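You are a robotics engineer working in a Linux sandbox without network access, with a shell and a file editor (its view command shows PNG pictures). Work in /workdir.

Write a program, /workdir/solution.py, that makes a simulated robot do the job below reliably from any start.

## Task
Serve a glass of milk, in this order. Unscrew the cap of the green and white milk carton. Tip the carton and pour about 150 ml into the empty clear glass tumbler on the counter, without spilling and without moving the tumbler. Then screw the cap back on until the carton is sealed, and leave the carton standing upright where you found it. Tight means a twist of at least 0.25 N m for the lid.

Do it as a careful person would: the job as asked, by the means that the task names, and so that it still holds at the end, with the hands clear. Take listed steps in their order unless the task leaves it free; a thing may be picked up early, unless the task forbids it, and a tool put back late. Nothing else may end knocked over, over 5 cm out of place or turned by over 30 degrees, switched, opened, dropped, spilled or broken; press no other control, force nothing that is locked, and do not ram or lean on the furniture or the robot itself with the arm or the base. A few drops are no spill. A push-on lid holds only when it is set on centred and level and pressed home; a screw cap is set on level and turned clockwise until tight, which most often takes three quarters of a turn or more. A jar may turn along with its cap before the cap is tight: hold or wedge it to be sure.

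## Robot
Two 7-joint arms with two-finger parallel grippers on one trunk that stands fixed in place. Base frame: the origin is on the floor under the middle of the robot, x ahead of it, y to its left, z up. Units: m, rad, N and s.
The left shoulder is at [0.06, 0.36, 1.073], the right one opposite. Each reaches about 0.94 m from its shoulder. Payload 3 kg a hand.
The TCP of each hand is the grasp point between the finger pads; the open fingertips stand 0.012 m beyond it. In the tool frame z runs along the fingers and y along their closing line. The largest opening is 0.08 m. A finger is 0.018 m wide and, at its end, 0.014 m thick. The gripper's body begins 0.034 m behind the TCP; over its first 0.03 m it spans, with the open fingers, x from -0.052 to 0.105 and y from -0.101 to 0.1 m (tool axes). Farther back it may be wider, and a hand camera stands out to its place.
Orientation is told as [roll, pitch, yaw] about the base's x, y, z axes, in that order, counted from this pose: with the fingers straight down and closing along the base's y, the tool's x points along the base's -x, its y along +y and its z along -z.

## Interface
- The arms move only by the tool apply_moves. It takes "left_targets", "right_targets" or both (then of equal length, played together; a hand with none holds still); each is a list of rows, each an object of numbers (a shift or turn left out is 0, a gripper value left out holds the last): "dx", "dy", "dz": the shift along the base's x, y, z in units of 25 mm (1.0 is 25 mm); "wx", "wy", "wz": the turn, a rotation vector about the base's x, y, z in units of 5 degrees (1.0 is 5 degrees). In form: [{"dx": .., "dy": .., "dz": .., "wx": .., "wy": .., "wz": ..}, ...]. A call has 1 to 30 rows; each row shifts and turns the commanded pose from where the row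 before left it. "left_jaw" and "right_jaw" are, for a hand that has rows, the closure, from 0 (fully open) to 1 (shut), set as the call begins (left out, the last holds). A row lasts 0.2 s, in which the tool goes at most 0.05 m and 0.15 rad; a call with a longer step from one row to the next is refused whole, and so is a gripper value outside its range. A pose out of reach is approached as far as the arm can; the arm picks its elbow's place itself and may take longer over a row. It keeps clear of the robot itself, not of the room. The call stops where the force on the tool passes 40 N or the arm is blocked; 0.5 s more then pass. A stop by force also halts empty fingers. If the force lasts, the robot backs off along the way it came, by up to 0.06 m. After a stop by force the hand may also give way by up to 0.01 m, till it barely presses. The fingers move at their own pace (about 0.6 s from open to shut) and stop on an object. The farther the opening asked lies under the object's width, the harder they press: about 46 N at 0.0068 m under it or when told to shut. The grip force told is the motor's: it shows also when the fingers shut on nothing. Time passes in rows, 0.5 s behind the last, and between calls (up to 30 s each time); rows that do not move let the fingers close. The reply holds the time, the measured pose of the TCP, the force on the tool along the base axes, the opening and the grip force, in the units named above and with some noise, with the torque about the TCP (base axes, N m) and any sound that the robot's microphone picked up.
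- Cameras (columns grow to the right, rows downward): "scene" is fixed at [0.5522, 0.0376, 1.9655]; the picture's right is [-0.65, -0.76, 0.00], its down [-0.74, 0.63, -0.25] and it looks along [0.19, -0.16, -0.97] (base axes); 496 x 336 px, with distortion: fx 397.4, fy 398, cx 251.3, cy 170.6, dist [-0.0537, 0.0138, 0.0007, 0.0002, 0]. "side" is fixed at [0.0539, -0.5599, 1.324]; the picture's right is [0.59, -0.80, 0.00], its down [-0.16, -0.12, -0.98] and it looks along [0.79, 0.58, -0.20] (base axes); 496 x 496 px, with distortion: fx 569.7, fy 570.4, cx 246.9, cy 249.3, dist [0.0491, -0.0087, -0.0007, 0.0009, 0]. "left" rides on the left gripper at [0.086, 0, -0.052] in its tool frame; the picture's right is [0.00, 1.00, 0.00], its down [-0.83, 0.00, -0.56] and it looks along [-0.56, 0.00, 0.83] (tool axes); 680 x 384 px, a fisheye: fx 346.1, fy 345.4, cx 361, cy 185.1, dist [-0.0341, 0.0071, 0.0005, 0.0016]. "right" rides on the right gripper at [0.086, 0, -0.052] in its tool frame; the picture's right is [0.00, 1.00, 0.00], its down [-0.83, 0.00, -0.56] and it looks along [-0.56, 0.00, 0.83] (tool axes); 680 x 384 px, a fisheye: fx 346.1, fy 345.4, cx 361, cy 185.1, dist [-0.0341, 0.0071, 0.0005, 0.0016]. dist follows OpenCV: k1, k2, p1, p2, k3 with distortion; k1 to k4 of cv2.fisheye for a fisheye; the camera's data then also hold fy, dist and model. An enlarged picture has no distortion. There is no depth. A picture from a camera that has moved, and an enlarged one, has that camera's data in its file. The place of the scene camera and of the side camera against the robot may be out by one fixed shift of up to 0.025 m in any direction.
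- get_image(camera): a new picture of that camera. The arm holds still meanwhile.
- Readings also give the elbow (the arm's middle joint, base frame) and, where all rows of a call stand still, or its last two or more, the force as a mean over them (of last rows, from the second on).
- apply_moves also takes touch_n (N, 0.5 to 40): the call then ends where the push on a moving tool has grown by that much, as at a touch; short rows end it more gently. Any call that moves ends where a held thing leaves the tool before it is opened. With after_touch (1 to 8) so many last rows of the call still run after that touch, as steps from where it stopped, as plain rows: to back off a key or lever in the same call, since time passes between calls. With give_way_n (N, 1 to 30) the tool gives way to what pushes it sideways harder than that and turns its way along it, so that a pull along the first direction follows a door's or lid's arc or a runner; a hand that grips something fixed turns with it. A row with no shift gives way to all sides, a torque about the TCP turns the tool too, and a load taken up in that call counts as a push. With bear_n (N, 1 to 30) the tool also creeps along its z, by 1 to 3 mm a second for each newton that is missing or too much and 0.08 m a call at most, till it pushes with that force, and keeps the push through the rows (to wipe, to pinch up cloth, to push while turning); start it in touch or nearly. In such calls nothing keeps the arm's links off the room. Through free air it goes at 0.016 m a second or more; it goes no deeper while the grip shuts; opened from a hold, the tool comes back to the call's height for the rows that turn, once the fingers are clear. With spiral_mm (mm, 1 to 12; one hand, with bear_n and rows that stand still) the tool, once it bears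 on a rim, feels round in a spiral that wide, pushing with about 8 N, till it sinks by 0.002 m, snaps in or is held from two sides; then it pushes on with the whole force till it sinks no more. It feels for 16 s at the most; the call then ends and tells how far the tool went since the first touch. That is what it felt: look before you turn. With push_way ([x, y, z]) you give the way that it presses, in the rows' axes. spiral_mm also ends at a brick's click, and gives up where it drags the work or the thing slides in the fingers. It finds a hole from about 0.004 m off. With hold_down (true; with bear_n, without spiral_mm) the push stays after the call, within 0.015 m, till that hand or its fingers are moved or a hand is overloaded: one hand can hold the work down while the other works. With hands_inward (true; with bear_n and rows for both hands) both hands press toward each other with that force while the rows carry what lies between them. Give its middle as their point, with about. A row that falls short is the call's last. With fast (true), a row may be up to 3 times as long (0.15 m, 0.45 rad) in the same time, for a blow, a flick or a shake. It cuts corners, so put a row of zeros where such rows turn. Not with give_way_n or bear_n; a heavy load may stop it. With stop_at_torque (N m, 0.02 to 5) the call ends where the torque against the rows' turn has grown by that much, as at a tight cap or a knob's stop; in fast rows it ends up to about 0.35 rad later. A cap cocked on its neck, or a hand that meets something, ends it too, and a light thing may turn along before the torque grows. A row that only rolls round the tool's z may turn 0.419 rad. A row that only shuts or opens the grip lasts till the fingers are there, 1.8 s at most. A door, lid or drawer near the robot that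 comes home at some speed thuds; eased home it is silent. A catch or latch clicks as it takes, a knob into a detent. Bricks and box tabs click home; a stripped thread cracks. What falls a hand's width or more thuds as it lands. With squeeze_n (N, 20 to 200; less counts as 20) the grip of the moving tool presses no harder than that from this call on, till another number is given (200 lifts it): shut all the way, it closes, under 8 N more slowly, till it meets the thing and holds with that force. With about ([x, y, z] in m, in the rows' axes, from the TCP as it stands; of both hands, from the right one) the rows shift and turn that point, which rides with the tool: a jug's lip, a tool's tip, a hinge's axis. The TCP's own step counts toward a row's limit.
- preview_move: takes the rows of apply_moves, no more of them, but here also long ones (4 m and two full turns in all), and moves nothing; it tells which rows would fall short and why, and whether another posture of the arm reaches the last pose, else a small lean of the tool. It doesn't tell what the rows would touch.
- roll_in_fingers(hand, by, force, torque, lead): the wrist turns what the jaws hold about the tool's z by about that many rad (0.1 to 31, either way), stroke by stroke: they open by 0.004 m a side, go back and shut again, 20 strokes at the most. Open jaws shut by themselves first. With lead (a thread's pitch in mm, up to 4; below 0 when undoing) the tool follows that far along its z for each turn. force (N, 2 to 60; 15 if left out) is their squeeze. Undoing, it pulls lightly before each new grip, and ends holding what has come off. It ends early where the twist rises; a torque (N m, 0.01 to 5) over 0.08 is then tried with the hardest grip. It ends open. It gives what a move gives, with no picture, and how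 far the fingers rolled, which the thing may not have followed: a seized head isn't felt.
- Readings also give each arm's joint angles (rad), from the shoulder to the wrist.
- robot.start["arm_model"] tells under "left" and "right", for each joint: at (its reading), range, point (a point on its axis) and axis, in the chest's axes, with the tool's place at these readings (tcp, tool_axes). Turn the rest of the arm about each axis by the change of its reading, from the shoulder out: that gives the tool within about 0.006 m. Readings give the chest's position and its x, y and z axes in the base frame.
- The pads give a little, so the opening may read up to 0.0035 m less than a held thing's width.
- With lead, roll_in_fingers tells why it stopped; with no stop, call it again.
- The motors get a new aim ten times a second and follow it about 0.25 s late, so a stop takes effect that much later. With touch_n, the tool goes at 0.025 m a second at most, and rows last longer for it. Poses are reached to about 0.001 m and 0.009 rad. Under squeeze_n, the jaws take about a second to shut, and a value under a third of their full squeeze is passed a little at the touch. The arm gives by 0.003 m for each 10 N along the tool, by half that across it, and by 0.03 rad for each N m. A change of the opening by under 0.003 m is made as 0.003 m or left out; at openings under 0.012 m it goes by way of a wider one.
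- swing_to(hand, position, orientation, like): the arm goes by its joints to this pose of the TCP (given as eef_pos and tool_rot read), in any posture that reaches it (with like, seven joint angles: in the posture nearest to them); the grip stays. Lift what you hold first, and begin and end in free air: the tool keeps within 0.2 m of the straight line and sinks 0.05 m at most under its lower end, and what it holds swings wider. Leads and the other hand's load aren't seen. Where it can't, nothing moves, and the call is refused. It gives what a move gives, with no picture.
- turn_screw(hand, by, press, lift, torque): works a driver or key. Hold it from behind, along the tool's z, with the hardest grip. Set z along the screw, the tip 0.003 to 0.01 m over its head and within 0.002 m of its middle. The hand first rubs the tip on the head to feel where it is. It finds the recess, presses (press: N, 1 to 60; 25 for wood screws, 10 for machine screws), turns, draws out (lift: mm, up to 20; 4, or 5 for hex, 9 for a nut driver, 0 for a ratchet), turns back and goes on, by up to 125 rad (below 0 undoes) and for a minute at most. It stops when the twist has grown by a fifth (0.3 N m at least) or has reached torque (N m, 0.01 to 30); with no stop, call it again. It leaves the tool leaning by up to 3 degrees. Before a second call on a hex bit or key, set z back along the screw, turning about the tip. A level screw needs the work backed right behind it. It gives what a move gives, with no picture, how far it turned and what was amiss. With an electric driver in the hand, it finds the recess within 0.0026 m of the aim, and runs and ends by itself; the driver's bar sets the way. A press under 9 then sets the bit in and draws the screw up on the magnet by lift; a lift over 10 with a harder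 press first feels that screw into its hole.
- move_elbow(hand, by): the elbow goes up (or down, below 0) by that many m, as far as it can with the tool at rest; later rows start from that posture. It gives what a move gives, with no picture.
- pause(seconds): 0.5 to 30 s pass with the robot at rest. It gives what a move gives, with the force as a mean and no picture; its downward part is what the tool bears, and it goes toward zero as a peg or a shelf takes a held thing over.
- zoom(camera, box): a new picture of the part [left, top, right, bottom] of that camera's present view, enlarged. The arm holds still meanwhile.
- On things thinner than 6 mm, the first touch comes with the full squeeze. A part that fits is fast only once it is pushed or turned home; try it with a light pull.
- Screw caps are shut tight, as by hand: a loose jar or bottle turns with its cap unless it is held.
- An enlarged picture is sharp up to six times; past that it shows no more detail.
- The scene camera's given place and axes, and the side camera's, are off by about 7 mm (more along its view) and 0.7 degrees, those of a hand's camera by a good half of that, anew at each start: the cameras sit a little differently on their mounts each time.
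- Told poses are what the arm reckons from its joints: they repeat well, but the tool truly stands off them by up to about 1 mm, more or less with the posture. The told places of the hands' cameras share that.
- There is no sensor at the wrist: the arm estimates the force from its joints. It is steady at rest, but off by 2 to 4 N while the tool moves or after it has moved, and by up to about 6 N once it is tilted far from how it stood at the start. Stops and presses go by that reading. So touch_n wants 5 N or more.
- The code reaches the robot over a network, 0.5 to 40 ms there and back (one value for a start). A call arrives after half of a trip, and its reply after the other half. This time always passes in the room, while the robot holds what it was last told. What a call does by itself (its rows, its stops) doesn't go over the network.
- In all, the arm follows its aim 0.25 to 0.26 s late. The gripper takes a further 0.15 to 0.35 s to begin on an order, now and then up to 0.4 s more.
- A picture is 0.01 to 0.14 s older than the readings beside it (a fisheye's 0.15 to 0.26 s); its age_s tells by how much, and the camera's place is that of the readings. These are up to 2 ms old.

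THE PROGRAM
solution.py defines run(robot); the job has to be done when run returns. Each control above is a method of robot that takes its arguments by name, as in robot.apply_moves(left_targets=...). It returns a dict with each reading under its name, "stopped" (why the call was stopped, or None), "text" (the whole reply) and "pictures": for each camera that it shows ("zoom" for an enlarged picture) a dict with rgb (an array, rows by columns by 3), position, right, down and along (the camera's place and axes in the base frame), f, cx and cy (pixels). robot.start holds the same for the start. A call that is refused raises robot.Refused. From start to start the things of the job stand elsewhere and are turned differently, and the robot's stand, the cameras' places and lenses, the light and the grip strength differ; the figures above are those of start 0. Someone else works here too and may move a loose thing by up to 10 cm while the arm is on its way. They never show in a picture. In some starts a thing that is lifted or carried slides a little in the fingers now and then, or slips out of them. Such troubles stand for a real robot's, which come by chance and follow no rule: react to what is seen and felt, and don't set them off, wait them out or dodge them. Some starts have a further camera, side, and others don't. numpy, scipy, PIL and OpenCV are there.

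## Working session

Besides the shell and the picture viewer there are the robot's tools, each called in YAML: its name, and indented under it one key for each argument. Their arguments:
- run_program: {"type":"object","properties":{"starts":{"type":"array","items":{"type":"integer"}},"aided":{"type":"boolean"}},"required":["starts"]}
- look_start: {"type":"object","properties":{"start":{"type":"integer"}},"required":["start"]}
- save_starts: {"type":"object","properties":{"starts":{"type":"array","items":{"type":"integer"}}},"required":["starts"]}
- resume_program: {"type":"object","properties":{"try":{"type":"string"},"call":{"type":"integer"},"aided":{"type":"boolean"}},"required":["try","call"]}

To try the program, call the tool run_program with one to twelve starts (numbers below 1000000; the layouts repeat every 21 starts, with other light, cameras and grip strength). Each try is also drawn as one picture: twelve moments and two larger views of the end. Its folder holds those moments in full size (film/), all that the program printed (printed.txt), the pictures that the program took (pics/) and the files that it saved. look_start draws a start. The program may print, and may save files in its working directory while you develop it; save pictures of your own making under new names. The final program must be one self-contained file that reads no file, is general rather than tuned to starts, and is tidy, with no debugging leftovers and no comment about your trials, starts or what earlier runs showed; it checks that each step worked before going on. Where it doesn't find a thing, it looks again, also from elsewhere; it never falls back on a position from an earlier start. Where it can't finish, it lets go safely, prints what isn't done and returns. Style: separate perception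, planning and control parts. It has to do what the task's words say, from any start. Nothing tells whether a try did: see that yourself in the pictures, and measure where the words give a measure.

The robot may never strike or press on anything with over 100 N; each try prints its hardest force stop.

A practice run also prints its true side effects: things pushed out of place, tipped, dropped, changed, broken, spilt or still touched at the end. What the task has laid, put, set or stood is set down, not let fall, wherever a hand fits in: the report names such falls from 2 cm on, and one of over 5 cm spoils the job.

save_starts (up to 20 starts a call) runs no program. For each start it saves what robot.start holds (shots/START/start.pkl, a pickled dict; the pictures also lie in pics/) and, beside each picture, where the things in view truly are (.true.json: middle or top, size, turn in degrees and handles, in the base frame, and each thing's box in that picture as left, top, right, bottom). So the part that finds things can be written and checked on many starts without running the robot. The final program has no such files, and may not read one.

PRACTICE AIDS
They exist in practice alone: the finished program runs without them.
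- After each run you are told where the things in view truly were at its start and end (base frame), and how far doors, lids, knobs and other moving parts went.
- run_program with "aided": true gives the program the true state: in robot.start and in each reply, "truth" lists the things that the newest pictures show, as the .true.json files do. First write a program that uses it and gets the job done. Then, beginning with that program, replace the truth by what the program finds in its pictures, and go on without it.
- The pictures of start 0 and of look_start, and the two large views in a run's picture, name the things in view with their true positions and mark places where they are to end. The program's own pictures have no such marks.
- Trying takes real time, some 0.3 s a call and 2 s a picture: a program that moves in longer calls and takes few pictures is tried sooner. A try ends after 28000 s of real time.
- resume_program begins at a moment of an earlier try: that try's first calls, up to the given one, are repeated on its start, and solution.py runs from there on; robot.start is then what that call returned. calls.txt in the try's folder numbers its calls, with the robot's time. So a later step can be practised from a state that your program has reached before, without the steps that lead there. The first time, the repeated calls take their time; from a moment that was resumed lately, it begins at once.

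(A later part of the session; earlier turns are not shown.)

```bash
cd /workdir && for s in 5 9 12; do echo "=== $s"; grep -v "> carry\|unmoved True\|text: strokes" runs/012_start$s/log.txt | cut -c1-170 | awk '/! park_cap/{exit} {print}' | grep -v "read 13 ml q=0.[01]"; done
```

```text
=== 5
 [0 0.0] > open_carton
  [0 0.0] > take_carton
   [0 0.0] > survey
    [25 48.9] calibrate 1778 spots [ 2.4  1.3 -6.3  5.8 -2.   7. ] [-2.1  1.2  8.2  3.6 -1.2 -3. ] (5.7s)
    [25 48.9] find_carton [ 0.8093  0.0677 -0.3051] q=0.61 err [ 0.3 -0.3] milk carton [0.809, 0.068, 1.016] y-107.0 t0 (0.6s)
    [25 48.9] find_glass [ 0.779  -0.1571  0.9   ] m=4.92 err [-0.  -0.1] (0.7s)
    [25 48.9] find_edge 0.700 
   [25 48.9] plan right cost 1.04 neck 0.093 yaw -17 work [ 0.58   -0.06    1.06   -0.3051] cap_yaw -0.68 (1.4s)
   [26 60.5] > reach_carton
    [29 62.8] carton_seen_at True milk carton [0.809, 0.068, 1.016] y-107.0 t0 
   [34 68.7] shut right 0.0666 45.0 
   [37 70.1] update q=0.98 [0.  0.1] 0.1 milk carton [0.809, 0.068, 1.036] y-107.0 t0 
   [39 72.7] update q=0.98 [0. 0.] 0.0 milk carton [0.789, -0.032, 1.037] y-107.0 t0 
   [41 76.5] update q=0.97 [-0.1 -0.1] -0.1 milk carton [0.585, -0.032, 1.036] y-107.0 t0 (0.3s)
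   [43 78.3] update q=0.97 [-0.1 -0.2] -0.2 milk carton [0.584, -0.061, 1.037] y-107.0 t0 
  [45 83.2] > sight_neck
   [46 83.2] update q=0.97 [-0.1 -0.1] -0.1 milk carton [0.584, -0.061, 1.037] y-107.0 t0 
   [48 87.5] find_spout [-1.4 -1.   0.3] q=0.62 
   [50 93.1] find_spout [-1.4  1.3  0.4] q=0.67 
   [51 93.1] update q=0.97 [-0.  0.] 0.0 milk carton [0.584, -0.061, 1.037] y-107.0 t0 
  [51 93.1] sight_neck [ 0.5834 -0.0614  1.153 ] carton-true err [-0.6 -0.4 -1. ] lid [0.585, -0.061, 1.151] y-107.0 t0 milk carton [0.584, -0.061, 1.037] y-107.0 t0 (0.6
  [54 125.7] roll_in_fingers STOP: it has come off its thread and is still held
  [54 125.7] roll_in_fingers text: fingers rolled: -4.73
  [55 127.6] > park_cap
   [60 138.8] apply_moves STOP: stopped in row 11 (left hand): the force on the tool changed by as much as was asked; the commanded pose now l
   [60 138.8] lower left ends [0.6 0.1 0.7] F [-0.3 -0.3  1.4] 
   [63 141.3] find_cap [0.7503 0.3209 0.9   ] off [0.3 0.9] lid [0.75, 0.321, 0.905] y62.0 t0 
 [66 147.0] > pour
  [70 152.2] find_glass [ 0.7801 -0.1632  0.9   ] m=2.37 err [ 1.1 -6.2] 
  [70 152.2] find_rim [ 0.6 -0.3  2. ] q=0.57 
  [70 152.2] > visit_glass
    [72 155.7] update q=0.95 [-3.3  0.4] -1.1 milk carton [0.584, -0.242, 1.033] y-120.0 t1 (0.3s)
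   [74 156.7] find_rim [-0.2 -0.3  1.3] q=0.59 
    [76 159.8] update q=0.95 [-3.2  0.6] -0.9 milk carton [0.729, -0.241, 1.036] y-120.0 t0 (0.3s)
   [77 159.8] find_rim [-0.3 -0.2  1.1] q=0.62 
   [77 159.8] > fill_glass
     [79 161.9] update q=0.95 [-3.4  0.2] -1.3 milk carton [0.723, -0.252, 1.042] y-120.0 t18 (0.4s)
     [81 164.0] update q=0.92 [-3.5  0.1] -1.4 milk carton [0.72, -0.258, 1.034] y-120.0 t36 (0.3s)
    [82 164.0] find_rim [-0.4 -0.2  1.2] q=0.66 
    [82 164.0] > tip
     [89 168.6] update q=0.86 [-3.2  0.6] -0.9 milk carton [0.717, -0.264, 1.011] y-119.0 t65 (0.4s)
     [95 171.8] read 13 ml q=0.49 tilt 73.4 age 0.173 Fz -10.7 
     [97 172.7] read 17 ml q=0.62 tilt 75.1 age 0.187 Fz -10.3 
     [99 173.5] read 30 ml q=0.62 tilt 76.5 age 0.157 Fz -10.5 
     [101 174.3] read 46 ml q=0.66 tilt 77.6 age 0.16 Fz -9.4 
     [103 175.1] read 56 ml q=0.66 tilt 78.6 age 0.174 Fz -9.4 
     [105 175.9] read 69 ml q=0.56 tilt 79.4 age 0.177 Fz -10.0 
     [107 176.7] read 87 ml q=0.60 tilt 79.8 age 0.18 Fz -9.2 
     [109 177.5] read 99 ml q=0.55 tilt 80.1 age 0.184 Fz -8.1 
     [111 178.3] read 108 ml q=0.55 tilt 80.4 age 0.164 Fz -8.5 
     [113 179.1] read 122 ml q=0.55 tilt 80.7 age 0.187 Fz -9.1 
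     [115 179.9] read 134 ml q=0.59 tilt 81.0 age 0.157 Fz -9.0 
    [118 183.7] read 140 ml q=0.59 tilt 51.0 age 0.18 Fz -8.8 
    [122 189.1] update q=0.95 [-3.2  0.6] -0.9 milk carton [0.729, -0.242, 1.035] y-120.0 t1 
    [124 192.4] update q=0.95 [-3.4  0.3] -1.2 milk carton [0.584, -0.242, 1.035] y-120.0 t0 
    [126 196.0] update q=0.94 [-3.3  0.5] -1.0 milk carton [0.584, -0.06, 1.036] y-107.0 t0 
 [128 201.4] > close_carton
  [128 201.4] > fetch_cap
   [132 207.7] find_cap [0.7503 0.3207 0.9   ] off [ 0.  -0.2] lid [0.75, 0.321, 0.905] y62.0 t0 
   [135 212.0] shut left 0.026 45.0 
   [138 218.1] shut left 0.0262 44.5 
  [142 227.2] > sight_neck
   [143 227.2] update q=0.91 [-3.3  0.6] -1.0 milk carton [0.584, -0.06, 1.036] y-108.0 t0 
   [145 231.4] find_spout [-0.7 -0.   0. ] q=0.57 
   [147 237.1] find_spout [-1.8  1.6  0.6] q=0.80 
   [148 237.1] update q=0.91 [-3.3  0.6] -1.0 milk carton [0.584, -0.06, 1.036] y-108.0 t0 
  [148 237.1] sight_neck [ 0.5835 -0.0607  1.153 ] carton-true err [-0.5 -0.7 -0. ] lid [0.587, -0.059, 1.194] y47.0 t0 milk carton [0.584, -0.06, 1.036] y-108.0 t0 (0.6s
  [148 237.1] > start_thread
   [149 239.2]    z [ 0.5841 -0.0609  1.1715] 22 [-1.1  0.   0.6] Mz -0.22 | A -9.9 -0.32 {}
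   [150 241.1]    z [ 0.5828 -0.0614  1.1609] 21 [-1.3 -0.1  6.2] Mz -0.08 | A -13.2 -0.22 {'touch_n': 6}
   [150 241.1] lower left ends [-0.7 -0.7 -0.1] F [-1.3 -0.1  6.2] 
   [151 242.2]    z [ 0.5828 -0.0614  1.1612] 21 [-1.4 -0.1  6.6] Mz -0.11 | A -13.7 -0.21 {'bear_n': 6}
   [152 244.8]    z [ 0.5835 -0.06    1.1601] -59 [-0.5  3.3  4. ] Mz -0.24 | A -14.5 -0.2 {'bear_n': 6, 'stop_at_torque': 0.35}
   [153 246.2]    z [ 0.5834 -0.0605  1.1622] -59 [-1.4  3.  -2.2] Mz -0.35 | A -7.3 -0.19 {}
  [153 246.2] start_thread False lid [0.585, -0.061, 1.153] y-33.0 t0 
  [153 246.2] > park_cap
   [154 247.8] apply_moves STOP: stopped in row 4 (left hand): the force on the tool passed its limit at 41 N (the readings are from after the 
   [154 247.8] apply_moves text: stops so far: 1, the hardest at 41 N
=== 9
 [0 0.0] > open_carton
  [0 0.0] > take_carton
   [0 0.0] > survey
    [25 47.8] calibrate 1984 spots [ 1.3 -0.2  5.7  0.2 -6.  -3.4] [ 3.2  3.8 -2.2  7.5  1.6  7.3] (4.8s)
    [25 47.8] find_carton [ 0.7434 -0.1089 -0.6366] q=0.46 err [0.4 0.1] milk carton [0.743, -0.109, 1.016] y-36.0 t0 (0.6s)
    [25 47.8] find_glass [ 0.8729 -0.241   0.9   ] m=2.81 err [-0.1  0. ] (0.6s)
    [25 47.8] find_edge 0.700 
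   [25 47.8] plan right cost 2.67 neck 0.093 yaw -36 work [ 0.58   -0.06    1.06   -0.6366] cap_yaw -0.68 (4.2s)
   [26 61.4] > reach_carton
    [29 63.5] carton_seen_at True milk carton [0.743, -0.109, 1.016] y-36.0 t0 
   [34 69.3] shut right 0.0665 49.6 
   [37 70.8] update q=1.00 [-0. -0.] -0.0 milk carton [0.744, -0.108, 1.036] y-36.0 t0 
   [39 72.7] update q=0.98 [ 0. -0.] 0.0 milk carton [0.723, -0.059, 1.036] y-36.0 t1 
   [41 75.6] update q=0.95 [-0.  0.] 0.0 milk carton [0.583, -0.059, 1.037] y-36.0 t0 
   [43 76.6] update q=0.95 [-0.  0.] 0.0 milk carton [0.583, -0.062, 1.036] y-36.0 t1 
  [45 81.7] > sight_neck
   [46 81.7] update q=0.94 [0.  0.1] 0.1 milk carton [0.583, -0.062, 1.036] y-36.0 t1 
   [48 86.0] find_spout [-0.6 -1.5  0.3] q=0.53 
   [50 91.6] find_spout [0.8 1.2 0.4] q=0.66 
   [51 91.6] update q=0.94 [-0.   0.1] 0.1 milk carton [0.583, -0.062, 1.036] y-36.0 t1 
  [51 91.6] sight_neck [ 0.5841 -0.0632  1.153 ] carton-true err [ 1.1 -1.2 -0. ] lid [0.584, -0.062, 1.15] y-36.0 t1 milk carton [0.583, -0.062, 1.036] y-36.0 t1 (0.6s)
  [54 124.2] roll_in_fingers STOP: it has come off its thread and is still held
  [54 124.2] roll_in_fingers text: fingers rolled: -4.73
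  [55 126.1] > park_cap
   [60 137.4] apply_moves STOP: stopped in row 11 (left hand): the force on the tool changed by as much as was asked; the commanded pose now l
   [60 137.4] lower left ends [ 0.5 -0.3 -0.1] F [-2.2  0.   1.8] 
   [63 139.8] find_cap [0.753  0.3184 0.9   ] off [ 3.  -1.6] lid [0.75, 0.321, 0.905] y138.0 t0 
 [66 145.4] > pour
  [70 151.2] find_glass [ 0.8759 -0.2488  0.9   ] m=1.48 err [ 2.9 -7.8] 
  [76 162.9] find_glass [ 0.8746 -0.2448  0.9   ] m=1.66 err [ 1.6 -3.8] 
  [76 162.9] find_rim [ 0.3  0.3 -1.4] q=0.61 
  [76 162.9] > visit_glass
    [78 167.3] update q=0.91 [-0.1  0.4] 0.0 milk carton [0.583, -0.324, 1.036] y-39.0 t1 (0.4s)
   [79 167.3] find_rim [-0.3 -0.2 -0.6] q=0.54 
    [81 171.6] update q=0.86 [-1.1  1. ] -3.8 milk carton [0.81, -0.323, 1.034] y-40.0 t5 (0.3s)
   [83 173.3] find_rim [-0.6 -0.  -0.9] q=0.53 
   [83 173.3] > fill_glass
     [85 175.3] update q=0.84 [-1.1  0.9] -4.0 milk carton [0.804, -0.332, 1.041] y-40.0 t18 (0.3s)
     [87 177.6] update q=0.83 [-1.1  0.9] -3.9 milk carton [0.799, -0.337, 1.034] y-40.0 t36 (0.5s)
    [88 177.6] find_rim [-0.4 -0.2 -0.8] q=0.58 
    [88 177.6] > tip
     [90 179.7] read 67 ml q=0.05 tilt 53.0 age 0.237 Fz -6.2 
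     [95 182.1] update q=0.73 [-1.1  0.8] -4.0 milk carton [0.795, -0.343, 1.012] y-41.0 t65 (0.4s)
     [99 184.4] read 33 ml q=0.07 tilt 71.3 age 0.241 Fz -5.6 
     [101 185.2] read 62 ml q=0.08 tilt 73.4 age 0.233 Fz -5.2 
     [102 185.2] update q=0.68 [-0.8  1.2] -3.5 milk carton [0.793, -0.345, 1.016] y-40.0 t73 (0.3s)
     [104 186.3] read 50 ml q=0.07 tilt 75.1 age 0.244 Fz -6.8 
     [108 187.8] read 64 ml q=0.19 tilt 77.6 age 0.238 Fz -6.4 
     [109 187.8] update q=0.67 [-0.8  1.3] -3.4 milk carton [0.792, -0.347, 1.022] y-40.0 t77 (0.4s)
     [111 189.0] read 69 ml q=0.27 tilt 78.6 age 0.219 Fz -7.6 
     [113 189.7] read 13 ml q=0.41 tilt 79.4 age 0.244 Fz -6.7 
     [115 190.5] read 13 ml q=0.67 tilt 80.2 age 0.246 Fz -6.1 
     [117 191.2] read 20 ml q=0.68 tilt 81.0 age 0.238 Fz -6.3 
     [119 192.0] read 30 ml q=0.70 tilt 81.8 age 0.229 Fz -6.2 
     [121 192.8] read 45 ml q=0.68 tilt 82.6 age 0.245 Fz -6.6 
     [123 193.5] read 64 ml q=0.56 tilt 83.4 age 0.236 Fz -4.7 
     [125 194.3] read 79 ml q=0.55 tilt 83.7 age 0.218 Fz -3.7 
     [127 195.0] read 99 ml q=0.55 tilt 84.0 age 0.243 Fz -7.0 
     [129 195.8] read 112 ml q=0.57 tilt 84.3 age 0.225 Fz -4.0 
     [131 196.5] read 126 ml q=0.62 tilt 84.6 age 0.24 Fz -4.6 
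    [134 200.3] read 142 ml q=0.60 tilt 54.6 age 0.229 Fz -3.2 
    [138 205.7] update q=0.84 [-1.1  1.1] -3.8 milk carton [0.811, -0.324, 1.036] y-40.0 t0 (0.4s)
    [140 210.0] update q=0.79 [-1.3  1.2] -4.7 milk carton [0.583, -0.323, 1.036] y-40.0 t1 
    [142 214.6] update q=0.76 [-1.3  1. ] -4.8 milk carton [0.583, -0.062, 1.035] y-36.0 t1 (0.3s)
 [145 221.5] > close_carton
  [145 221.5] > fetch_cap
   [149 227.7] find_cap [0.7545 0.3185 0.9   ] off [1.5 0. ] lid [0.75, 0.321, 0.905] y138.0 t0 
   [152 231.6] shut left 0.026 49.0 
   [155 237.7] shut left 0.026 48.4 
  [159 246.3] > sight_neck
   [160 246.3] update q=0.76 [-1.4  1.2] -4.6 milk carton [0.583, -0.062, 1.036] y-36.0 t0 
   [162 250.5] find_spout [-0.9 -1.8  0.1] q=0.72 
   [164 256.1] find_spout [-0.   1.   0.8] q=0.51 
   [165 256.1] update q=0.75 [-1.4  1. ] -4.8 milk carton [0.583, -0.062, 1.036] y-36.0 t0 
  [165 256.1] sight_neck [ 0.5835 -0.0634  1.153 ] carton-true err [ 0.5 -1.4 -0. ] lid [0.585, -0.063, 1.194] y122.0 t0 milk carton [0.583, -0.062, 1.036] y-36.0 t0 (0.5
  [165 256.1] > start_thread
   [166 258.3]    z [ 0.5837 -0.0633  1.1714] 21 [-2.1 -0.9  2.2] Mz 0.05 | A -3.8 -0.42 {}
   [167 260.1] apply_moves STOP: stopped in row 6 (left hand): the force on the tool changed by as much as was asked; the commanded pose now li
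   [167 260.1]    z [ 0.5837 -0.0628  1.1655] 21 [-0.8 -1.7  1.7] Mz 0.09 | A -5.0 -0.28 {'touch_n': 6}
   [167 260.1] lower left ends [0.2 0.6 4.5] F [-0.8 -1.7  1.7] 
   [168 261.2]    z [ 0.5836 -0.0629  1.1644] 21 [-0.3 -2.   4.2] Mz 0.06 | A -8.8 -0.17 {'bear_n': 6}
   [169 263.7]    z [ 0.5831 -0.0634  1.1594] -60 [-3.3 -3.   6.7] Mz -0.02 | A -8.0 -0.42 {'bear_n': 6, 'stop_at_torque': 0.35}
   [170 265.0]    z [ 0.5833 -0.0632  1.1613] -59 [-1.8 -3.2 -3.4] Mz -0.16 | A 0.4 -0.35 {}
   [171 265.9]    z [ 0.5831 -0.0628  1.1599] -59 [-1.9 -4.1  0.6] Mz -0.08 | A -4.2 -0.34 {}
  [171 265.9] start_thread True lid [0.584, -0.062, 1.151] y43.0 t0 
  [171 265.9] > tighten
   [172 266.7]    z [ 0.5832 -0.0632  1.1595] -67 [-4.1 -2.7  3. ] Mz -0.13 | A -5.6 -0.43 {}
   [173 267.4]    z [ 0.5833 -0.0631  1.1594] -75 [-3.2 -2.4  2.6] Mz -0.1 | A -6.9 -0.2 {}
   [174 268.1]    z [ 0.583  -0.0634  1.1595] -83 [-2.5 -2.2  2.8] Mz -0.03 | A -5.8 -0.52 {}
   [175 268.8]    z [ 0.5833 -0.0633  1.1596] -91 [-3.5 -1.1  1.3] Mz -0.07 | A -4.4 -0.35 {}
   [176 269.6]    z [ 0.5836 -0.0628  1.1596] -99 [-4.2 -2.9  3.1] Mz -0.07 | A -5.1 -0.4 {}
   [177 270.3]    z [ 0.5832 -0.0632  1.1595] -107 [-1.9 -2.9  1.3] Mz -0.05 | A -5.5 -0.25 {}
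   [178 271.0]    z [ 0.5833 -0.0633  1.159 ] -115 [-4.1 -1.5  1.8] Mz -0.15 | A -6.2 -0.13 {}
   [179 271.7]    z [ 0.5832 -0.0631  1.159 ] -123 [-4.8 -1.8  3.2] Mz -0.12 | A -5.9 -0.18 {}
   [180 272.4]    z [ 0.5834 -0.0631  1.159 ] -131 [-3.5 -3.9  3.2] Mz -0.01 | A -5.1 -0.16 {}
   [181 273.1]    z [ 0.5834 -0.0629  1.159 ] -139 [-2.7 -3.3  2.7] Mz -0.04 | A -5.6 -0.19 {}
   [182 273.9]    z [ 0.5834 -0.0634  1.1587] -147 [-3.5 -1.7  2.9] Mz -0.07 | A -4.9 -0.19 {}
   [183 274.6]    z [ 0.583  -0.0628  1.1586] -155 [-3.5 -3.1  3.2] Mz -0.04 | A -6.0 -0.34 {}
   [184 275.4]    z [ 0.5832 -0.0631  1.1584] -163 [-2.7 -2.7  4.2] Mz -0.03 | A -6.7 -0.31 {}
   [185 276.5]    z [ 0.5837 -0.0627  1.1579] -163 [-0.2 -2.   1.2] Mz 0.06 | A -3.7 -0.25 {'left_jaw': 0.4375}
   [186 282.0]    z [ 0.5835 -0.0623  1.1579] 21 [-0.1 -1.6  1. ] Mz -0.13 | A -2.4 -0.18 {}
   [187 283.7]    z [ 0.5837 -0.0627  1.158 ] 21 [-0.3 -2.3  1. ] Mz -0.15 | A -1.8 -0.2 {'left_jaw': 1.0}
   [187 283.7] shut left 0.026 49.2 
   [188 284.4]    z [ 0.5839 -0.0628  1.1579] 13 [-3.1 -1.8  1.4] Mz -0.01 | A -1.9 -0.24 {}
   [189 285.1]    z [ 0.584  -0.0632  1.1577] 5 [-1.7 -2.2  1.4] Mz -0.04 | A -1.9 -0.19 {}
   [190 285.8]    z [ 0.584  -0.0627  1.1578] -3 [-2.6 -2.8  1.3] Mz -0.13 | A -2.3 -0.25 {}
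   [191 286.5]    z [ 0.5839 -0.0635  1.1576] -11 [-0.4 -3.2  1.4] Mz -0.1 | A -2.4 -0.24 {}
   [192 287.2]    z [ 0.5836 -0.0635  1.1576] -19 [-1.4 -3.4  0.8] Mz -0.04 | A -2.3 -0.24 {}
   [193 288.0]    z [ 0.5835 -0.0634  1.1575] -27 [-2.8 -2.9 -0.2] Mz -0.01 | A -4.4 -0.2 {}
   [194 288.9]    z [ 0.5834 -0.0634  1.1574] -35 [-3.1 -2.6  1.1] Mz -0.04 | A -4.1 -0.14 {}
   [195 289.6]    z [ 0.5835 -0.063   1.1573] -43 [-2.2 -4.9  0.7] Mz -0.07 | A -3.2 -0.19 {}
   [196 290.3]    z [ 0.5836 -0.0638  1.1572] -51 [-2.8 -4.6  2.1] Mz -0.08 | A -4.5 -0.24 {}
   [197 291.1]    z [ 0.5831 -0.063   1.1572] -59 [-1.4 -5.9  0.9] Mz 0.06 | A -4.2 -0.4 {}
   [198 291.8]    z [ 0.5831 -0.0644  1.1574] -67 [-3.2 -4.4  0.3] Mz 0.23 | A -4.2 -0.63 {}
   [199 292.6]    z [ 0.583  -0.0643  1.1571] -71 [-1.9 -5.   0.5] Mz 0.18 | A -3.8 -0.67 {}
   [200 293.4]    z [ 0.5827 -0.0639  1.1574] -74 [-3.1 -4.2  0.4] Mz 0.31 | A -4.4 -0.77 {}
   [201 294.1]    z [ 0.5831 -0.0636  1.1574] -78 [-4.  -4.9  0.3] Mz 0.36 | A -5.4 -0.89 {}
   [202 294.8]    z [ 0.583  -0.0638  1.1575] -83 [-3.7 -3.9  1.8] Mz 0.36 | A -4.4 -0.76 {}
   [203 295.6]    z [ 0.5828 -0.0637  1.157 ] -86 [-3.  -3.5  1.1] Mz 0.49 | A -6.1 -0.94 {}
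   [204 296.7]    z [ 0.5842 -0.0626  1.1568] -87 [-1.3 -0.7  0.4] Mz -0.07 | A -2.5 -0.24 {'left_jaw': 0.4375}
  [204 296.7] tighten 292 deg 
 [207 302.4] > put_back
   [209 303.2] update q=0.81 [-1.4  0.9] -4.6 milk carton [0.583, -0.062, 1.036] y-36.0 t0 
   [211 304.1] update q=0.81 [-1.3  1. ] -4.5 milk carton [0.584, -0.062, 1.036] y-37.0 t0 
   [213 307.4] update q=0.86 [-1.4  0.9] -4.7 milk carton [0.741, -0.108, 1.036] y-36.0 t0 
  [213 307.4] > set_down
   [214 310.4] apply_moves STOP: stopped in row 11 (right hand): the force on the tool changed by as much as was asked; the commanded pose now 
   [214 310.4] lower right ends [-1.2  0.7  1.7] F [-3.6  6.8 -1.7] 
  [217 314.2] carton_seen_at True milk carton [0.742, -0.109, 1.016] y-36.0 t0 
 [218 316.1] end
=== 12
 [0 0.0] > open_carton
  [0 0.0] > take_carton
   [0 0.0] > survey
    [25 48.4] calibrate 1907 spots [-0.8  4.2  6.3 -8.6  2.7 -1.5] [ 3.2 -4.5 -1.2 -3.8 -4.2  3.5] (6.3s)
    [25 48.4] find_carton [ 0.855   0.0251 -0.7874] q=0.59 err [ 0.  -0.9] milk carton [0.855, 0.026, 1.016] y-46.0 t0 (0.6s)
    [25 48.4] find_glass [ 0.8319 -0.1389  0.9   ] m=3.37 err [-1.1  0.1] (0.6s)
    [25 48.4] find_edge 0.700 
   [25 48.4] plan None (4.1s)
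   [25 48.4] ! take_carton Trouble('no way to hold the carton is found')
  [25 48.4] ! open_carton Trouble('no way to hold the carton is found')
 [25 48.4] > recover
 [25 48.4] > open_carton
  [25 48.4] > take_carton
   [25 48.4] > survey
    [50 105.5] calibrate 1659 spots [ -0.7   3.8   6.5 -10.2   1.9  -0.4] [ 3.3 -4.9 -0.6 -4.3 -3.1  2.3] (4.8s)
    [50 105.5] find_carton [ 0.8553  0.0257 -0.796 ] q=0.59 err [ 0.3 -0.3] milk carton [0.855, 0.026, 1.016] y-46.0 t0 (0.6s)
    [50 105.5] find_glass [ 0.8323 -0.1384  0.9   ] m=3.05 err [-0.7  0.6] (0.6s)
    [50 105.5] find_edge 0.700 
   [50 105.5] plan left cost 7.86 neck 0.080 yaw 44 work [ 0.58   -0.02    1.073   0.7748] cap_yaw 0.58 (4.6s)
   [51 120.6] > reach_carton
    [54 123.1] carton_seen_at True milk carton [0.855, 0.026, 1.016] y-46.0 t0 
   [59 128.9] shut left 0.0659 56.9 
   [62 130.4] update q=1.00 [0. 0.] 0.0 milk carton [0.856, 0.026, 1.035] y-46.0 t0 
   [64 132.4] update q=1.00 [0.  0.1] 0.1 milk carton [0.834, 0.075, 1.036] y-46.0 t0 
   [66 136.7] update q=0.99 [-0.  0.] 0.0 milk carton [0.583, 0.076, 1.036] y-46.0 t0 (0.4s)
   [68 139.2] update q=0.99 [0.  0.1] 0.1 milk carton [0.583, -0.016, 1.036] y-46.0 t0 
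  [70 143.8] > sight_neck
   [71 143.8] update q=0.99 [-0.  0.] 0.0 milk carton [0.584, -0.017, 1.036] y-46.0 t0 (0.3s)
   [73 146.7] find_spout [-0.4  1.1  0.3] q=0.69 
   [75 152.2] find_spout [ 0.3 -1.8  0.3] q=0.52 
   [76 152.2] update q=0.99 [-0.   0.1] 0.1 milk carton [0.584, -0.017, 1.035] y-46.0 t0 (0.3s)
  [76 152.2] sight_neck [ 0.5835 -0.0168  1.153 ] carton-true err [-0.5  0.2  1. ] lid [0.584, -0.017, 1.15] y-46.0 t0 milk carton [0.584, -0.017, 1.035] y-46.0 t0 (0.7s)
  [79 191.7] roll_in_fingers STOP: it has come off its thread and is still held
  [79 191.7] roll_in_fingers text: fingers rolled: -6.999
  [80 193.6] > park_cap
   [85 207.5] apply_moves STOP: stopped in row 11 (right hand): the force on the tool changed by as much as was asked; the commanded pose now 
   [85 207.5] lower right ends [0.5 0.7 1.3] F [-1.2  0.3 -0.4] 
   [88 209.9] find_cap [ 0.7504 -0.3983  0.9   ] off [0.4 1.7] lid [0.751, -0.4, 0.905] y148.0 t0 
 [91 215.5] > pour
  [95 220.1] find_glass [ 0.8317 -0.1368  0.9   ] m=1.92 err [-1.3  2.2] 
  [95 220.1] find_rim [-1.   0.4 -0.3] q=0.53 
  [95 220.1] > visit_glass
    [97 221.9] update q=0.96 [-0.1  0.1] 0.2 milk carton [0.584, -0.053, 1.035] y-60.0 t0 
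   [98 221.9] find_rim [-0.6  0.4 -0.6] q=0.55 
    [100 225.9] update q=0.98 [-0.1  0.1] 0.1 milk carton [0.783, -0.053, 1.035] y-60.0 t0 
   [101 225.9] find_rim [-0.7  0.2 -0.6] q=0.58 
   [101 225.9] > fill_glass
     [103 228.1] update q=0.97 [-0.1  0.1] 0.1 milk carton [0.778, -0.044, 1.041] y-61.0 t18 (0.3s)
     [105 230.5] update q=0.97 [-0.1  0.1] 0.1 milk carton [0.774, -0.038, 1.034] y-61.0 t36 
    [106 230.5] find_rim [-0.5  0.3 -0.5] q=0.51 
    [106 230.5] > tip
     [108 232.3] read 31 ml q=0.12 tilt 53.0 age 0.199 Fz -5.8 
     [110 233.5] read 35 ml q=0.14 tilt 60.1 age 0.187 Fz -5.8 
     [112 234.6] read 26 ml q=0.14 tilt 65.1 age 0.185 Fz -4.9 
     [113 234.6] update q=0.95 [-0.1  0.1] 0.1 milk carton [0.77, -0.031, 1.005] y-61.0 t65 (0.3s)
     [117 236.8] read 31 ml q=0.12 tilt 71.3 age 0.194 Fz -5.5 
     [119 237.6] read 24 ml q=0.14 tilt 73.4 age 0.181 Fz -4.8 
     [120 237.6] update q=0.95 [-0.1  0.1] 0.2 milk carton [0.768, -0.027, 1.015] y-61.0 t74 (0.3s)
     [122 238.7] read 31 ml q=0.27 tilt 75.1 age 0.198 Fz -5.1 
     [124 239.4] read 13 ml q=0.58 tilt 76.5 age 0.185 Fz -4.7 
     [126 240.2] read 13 ml q=0.60 tilt 77.6 age 0.171 Fz -5.6 
     [128 240.9] read 45 ml q=0.60 tilt 78.6 age 0.168 Fz -5.7 
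     [130 241.7] read 56 ml q=0.70 tilt 79.4 age 0.188 Fz -3.2 
     [132 242.4] read 67 ml q=0.64 tilt 80.2 age 0.174 Fz -4.5 
     [134 243.2] read 81 ml q=0.67 tilt 80.5 age 0.194 Fz -5.2 
     [136 243.9] read 97 ml q=0.64 tilt 80.8 age 0.18 Fz -4.0 
     [138 244.7] read 102 ml q=0.66 tilt 81.2 age 0.187 Fz -4.1 
     [140 245.4] read 116 ml q=0.69 tilt 81.5 age 0.183 Fz -4.7 
     [142 246.2] read 122 ml q=0.66 tilt 81.8 age 0.17 Fz -4.6 
     [144 247.0] read 138 ml q=0.63 tilt 82.1 age 0.19 Fz -4.4 
    [147 250.5] read 148 ml q=0.67 tilt 52.1 age 0.195 Fz -3.8 
    [151 255.9] update q=0.96 [-0.1  0.1] 0.2 milk carton [0.783, -0.053, 1.036] y-60.0 t0 
    [153 259.6] update q=0.94 [-0.1  0.1] 0.2 milk carton [0.584, -0.053, 1.036] y-60.0 t0 (0.3s)
    [155 261.6] update q=0.94 [-0.1  0.1] 0.2 milk carton [0.583, -0.017, 1.035] y-46.0 t0 
 [157 266.3] > close_carton
  [157 266.3] > fetch_cap
   [161 272.3] find_cap [ 0.7499 -0.3981  0.9   ] off [-0.5  0.1] lid [0.751, -0.4, 0.905] y148.0 t0 
   [164 276.2] shut right 0.0259 58.8 
   [167 282.2] shut right 0.0262 59.0 
  [171 291.2] > sight_neck
   [172 291.2] update q=0.93 [-0.1  0.2] 0.3 milk carton [0.583, -0.017, 1.035] y-46.0 t0 
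   [174 294.6] find_spout [-2.6  0.5 -0. ] q=0.71 
   [176 300.1] find_spout [-1.6 -2.7  0.1] q=0.66 
   [177 300.1] update q=0.93 [-0.2  0.1] 0.2 milk carton [0.583, -0.017, 1.035] y-46.0 t0 
  [177 300.1] sight_neck [ 0.5815 -0.0176  1.153 ] carton-true err [-1.5 -0.6  1. ] lid [0.584, -0.017, 1.194] y-15.0 t0 milk carton [0.583, -0.017, 1.035] y-46.0 t0 (0.5
  [177 300.1] > start_thread
   [178 302.2]    z [ 0.5812 -0.0176  1.1724] 154 [-1.3  1.2  0. ] Mz 0.03 | A -5.0 0.23 {}
   [179 304.1]    z [ 0.5823 -0.0174  1.1604] 153 [-0.4  3.3  4.5] Mz 0.15 | A -8.3 0.26 {'touch_n': 6}
   [179 304.1] lower right ends [ 0.8  0.2 -0.6] F [-0.4  3.3  4.5] 
   [180 305.2]    z [ 0.5825 -0.0173  1.1602] 153 [0.7 1.4 5.9] Mz 0.15 | A -9.6 0.31 {'bear_n': 6}
   [181 307.7]    z [ 0.5816 -0.0175  1.1589] 73 [-1.4  1.6  4.4] Mz -0.02 | A -9.7 0.44 {'bear_n': 6, 'stop_at_torque': 0.35}
   [182 309.0]    z [ 0.5815 -0.0174  1.1611] 73 [-0.2  0.7 -3.9] Mz -0.01 | A -0.8 0.25 {}
  [182 309.0] start_thread False lid [0.583, -0.018, 1.153] y-95.0 t0 
  [182 309.0] > park_cap
   [183 310.4] apply_moves STOP: stopped in row 4 (right hand): the force on the tool passed its limit at 54 N (the readings are from after the
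   [183 310.4] apply_moves text: stops so far: 1, the hardest at 54 N
```

```bash
cd /workdir && ls . src dev && wc -l src/* && cat src/a_head.py && cat dev/build.sh
```

```text
.:
dev
pics
runs
shots
solution.py
src
start0
v

dev:
base.py
build.sh
cal.pkl
ctl.py
e1.py
e2.py
e3.py
hands.py
lib.py
log.py
mock.py
mont.py
t1.py
t10.py
t11.py
t12.py
t13.py
t14.py
t15.py
t16.py
t17.py
t18.py
t19.py
t2.py
t20.py
t21.py
t22.py
t23.py
t24.py
t3.py
t4.py
t5.py
t6.py
t7.py
t8.py
t9.py
x1.py

src:
a_head.py
b_see.py
c_plan.py
d_move.py
e_job.py
  126 src/a_head.py
  437 src/b_see.py
  415 src/c_plan.py
   96 src/d_move.py
  417 src/e_job.py
 1491 total
"""Serve a glass of milk with two arms.

One hand (the holder) takes the carton by its sides and keeps it to the end.  The other
(the helper) unscrews the cap, sets it on the counter, watches the level in the glass
through its camera while the holder pours, and screws the cap on again.

A pose is [x, y, z, yaw, pitch, spin]: from fingers straight down, the tool is pitched
forward, then turned about the vertical, and spun about its own z.
"""
import itertools
import time
import warnings
from dataclasses import dataclass

import cv2
import numpy as np
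from scipy import ndimage, optimize
from scipy.spatial.transform import Rotation

# The things of the job (m, ml, N m).
COUNTER_Z = 0.900
WORKTOP = (0.56, -0.50), (1.04, 0.50)   # corners of the region within reach that is searched
EDGE_BAND = 0.007           # width of the bright band along the counter's front
FREE_DEPTH = 0.165          # strip along the counter's front that no handle or knob reaches
APPLIANCE_DEPTH = 0.215     # from the counter's front to the appliances on it
APPLIANCE_TOP = 1.20
CARTON_SIDE = 0.068
CARTON_ROUNDING = 0.003
CARTON_HEIGHT = 0.2215
SHOULDER_HEIGHT = 0.219
NECK_HEIGHT = 0.233
NECK_RADIUS = 0.0107
FLANGE_DROP = 0.011         # from the neck's top down to the rim of the white flange
FLANGE_RADIUS = 0.0155
CAP_TOP = 0.236
CAP_SKIRT = 0.008           # from the neck's top down to the rim of the shut cap
CAP_HEIGHT = 0.011
CAP_RADIUS = 0.013
THREAD_PITCH_MM = 3.0
GLASS_HEIGHT = 0.092
GLASS_RADIUS = 0.040
GLASS_FLOOR = 0.010
RIM_HEIGHT = 0.091
RIM_RADIUS = 0.0387
WANTED_ML = 150.0
SEALED_TORQUE = 0.25

# The robot.
HANDS = ("left", "right")
SIDE = {"left": 1.0, "right": -1.0}
OTHER = {"left": "right", "right": "left"}
JAW_SPAN = 0.080
EYE_IN_TOOL = np.array([0.086, 0.0, -0.052])
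EYE_LEAN = np.radians(34.1)
FINGERS_DOWN = np.diag([-1.0, 1.0, -1.0])
UP = np.array([0.0, 0.0, 1.0])


class Trouble(Exception):
    """A step that could not be done."""


class Slipped(Trouble):
    """A held thing has left the fingers of a hand, or sits too badly in them to go on."""

    def __init__(self, hand):
        super().__init__(f"what the {hand} hand held has slipped")
        self.hand = hand


# ----------------------------------------------------------------------------- geometry

def unit(v):
    return v / np.linalg.norm(v, axis=-1, keepdims=True)


def heading(angle):
    angle = np.asarray(angle, float)
    return np.stack([np.cos(angle), np.sin(angle), np.zeros_like(angle)], -1)


def wrapped(angle, period=2 * np.pi):
    return (angle + period / 2) % period - period / 2


def turn(vector):
    return Rotation.from_rotvec(vector).as_matrix()


def turn_between(start, end):
    return Rotation.from_matrix(end @ np.swapaxes(start, -1, -2)).as_rotvec()


def nearest_rotation(matrix):
    u, _, vt = np.linalg.svd(matrix)
    return u @ vt


def pose_axes(pose):
    pose = np.asarray(pose, float)
    angles = pose[..., 3:].reshape(-1, 3) * [1, -1, -1]
    return (Rotation.from_euler("ZYZ", angles).as_matrix() @ FINGERS_DOWN).reshape(pose.shape[:-1] + (3, 3))


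def in_base(pose, points):
    """Base-frame places of tool-frame points, for any number of poses."""
    pose = np.asarray(pose, float)
    return pose[..., None, :3] + np.atleast_2d(points) @ np.swapaxes(pose_axes(pose), -1, -2)


def shifted(pose, by):
    return np.asarray(pose, float) + np.concatenate([by, np.zeros(3)])


def circle(centre, radius, count=48):
    return np.asarray(centre, float) + radius * heading(np.arange(count) * 2 * np.pi / count)


def between(waypoints, steps):
    """Poses along the legs of a path (or of a batch of paths), without its first pose."""
    waypoints = np.asarray(waypoints, float)
    share = np.arange(1, steps + 1)[:, None] / steps
    legs = waypoints[..., :-1, None, :] + share * np.diff(waypoints, axis=-2)[..., None, :]
    return legs.reshape(waypoints.shape[:-2] + (-1, 6))


#!/bin/bash
cd /workdir; python - "$@" <<'P'
import glob,sys
parts=[open(f).read().strip('\n') for f in sorted(glob.glob('src/*.py'))]
s='\n\n\n'.join(parts)+'\n'
for f in sys.argv[1:]: s+=open(f).read()
open('solution.py','w').write(s)
P
python -m pyflakes solution.py 2>/dev/null || python -c "import ast;ast.parse(open('solution.py').read())"; wc solution.py
```

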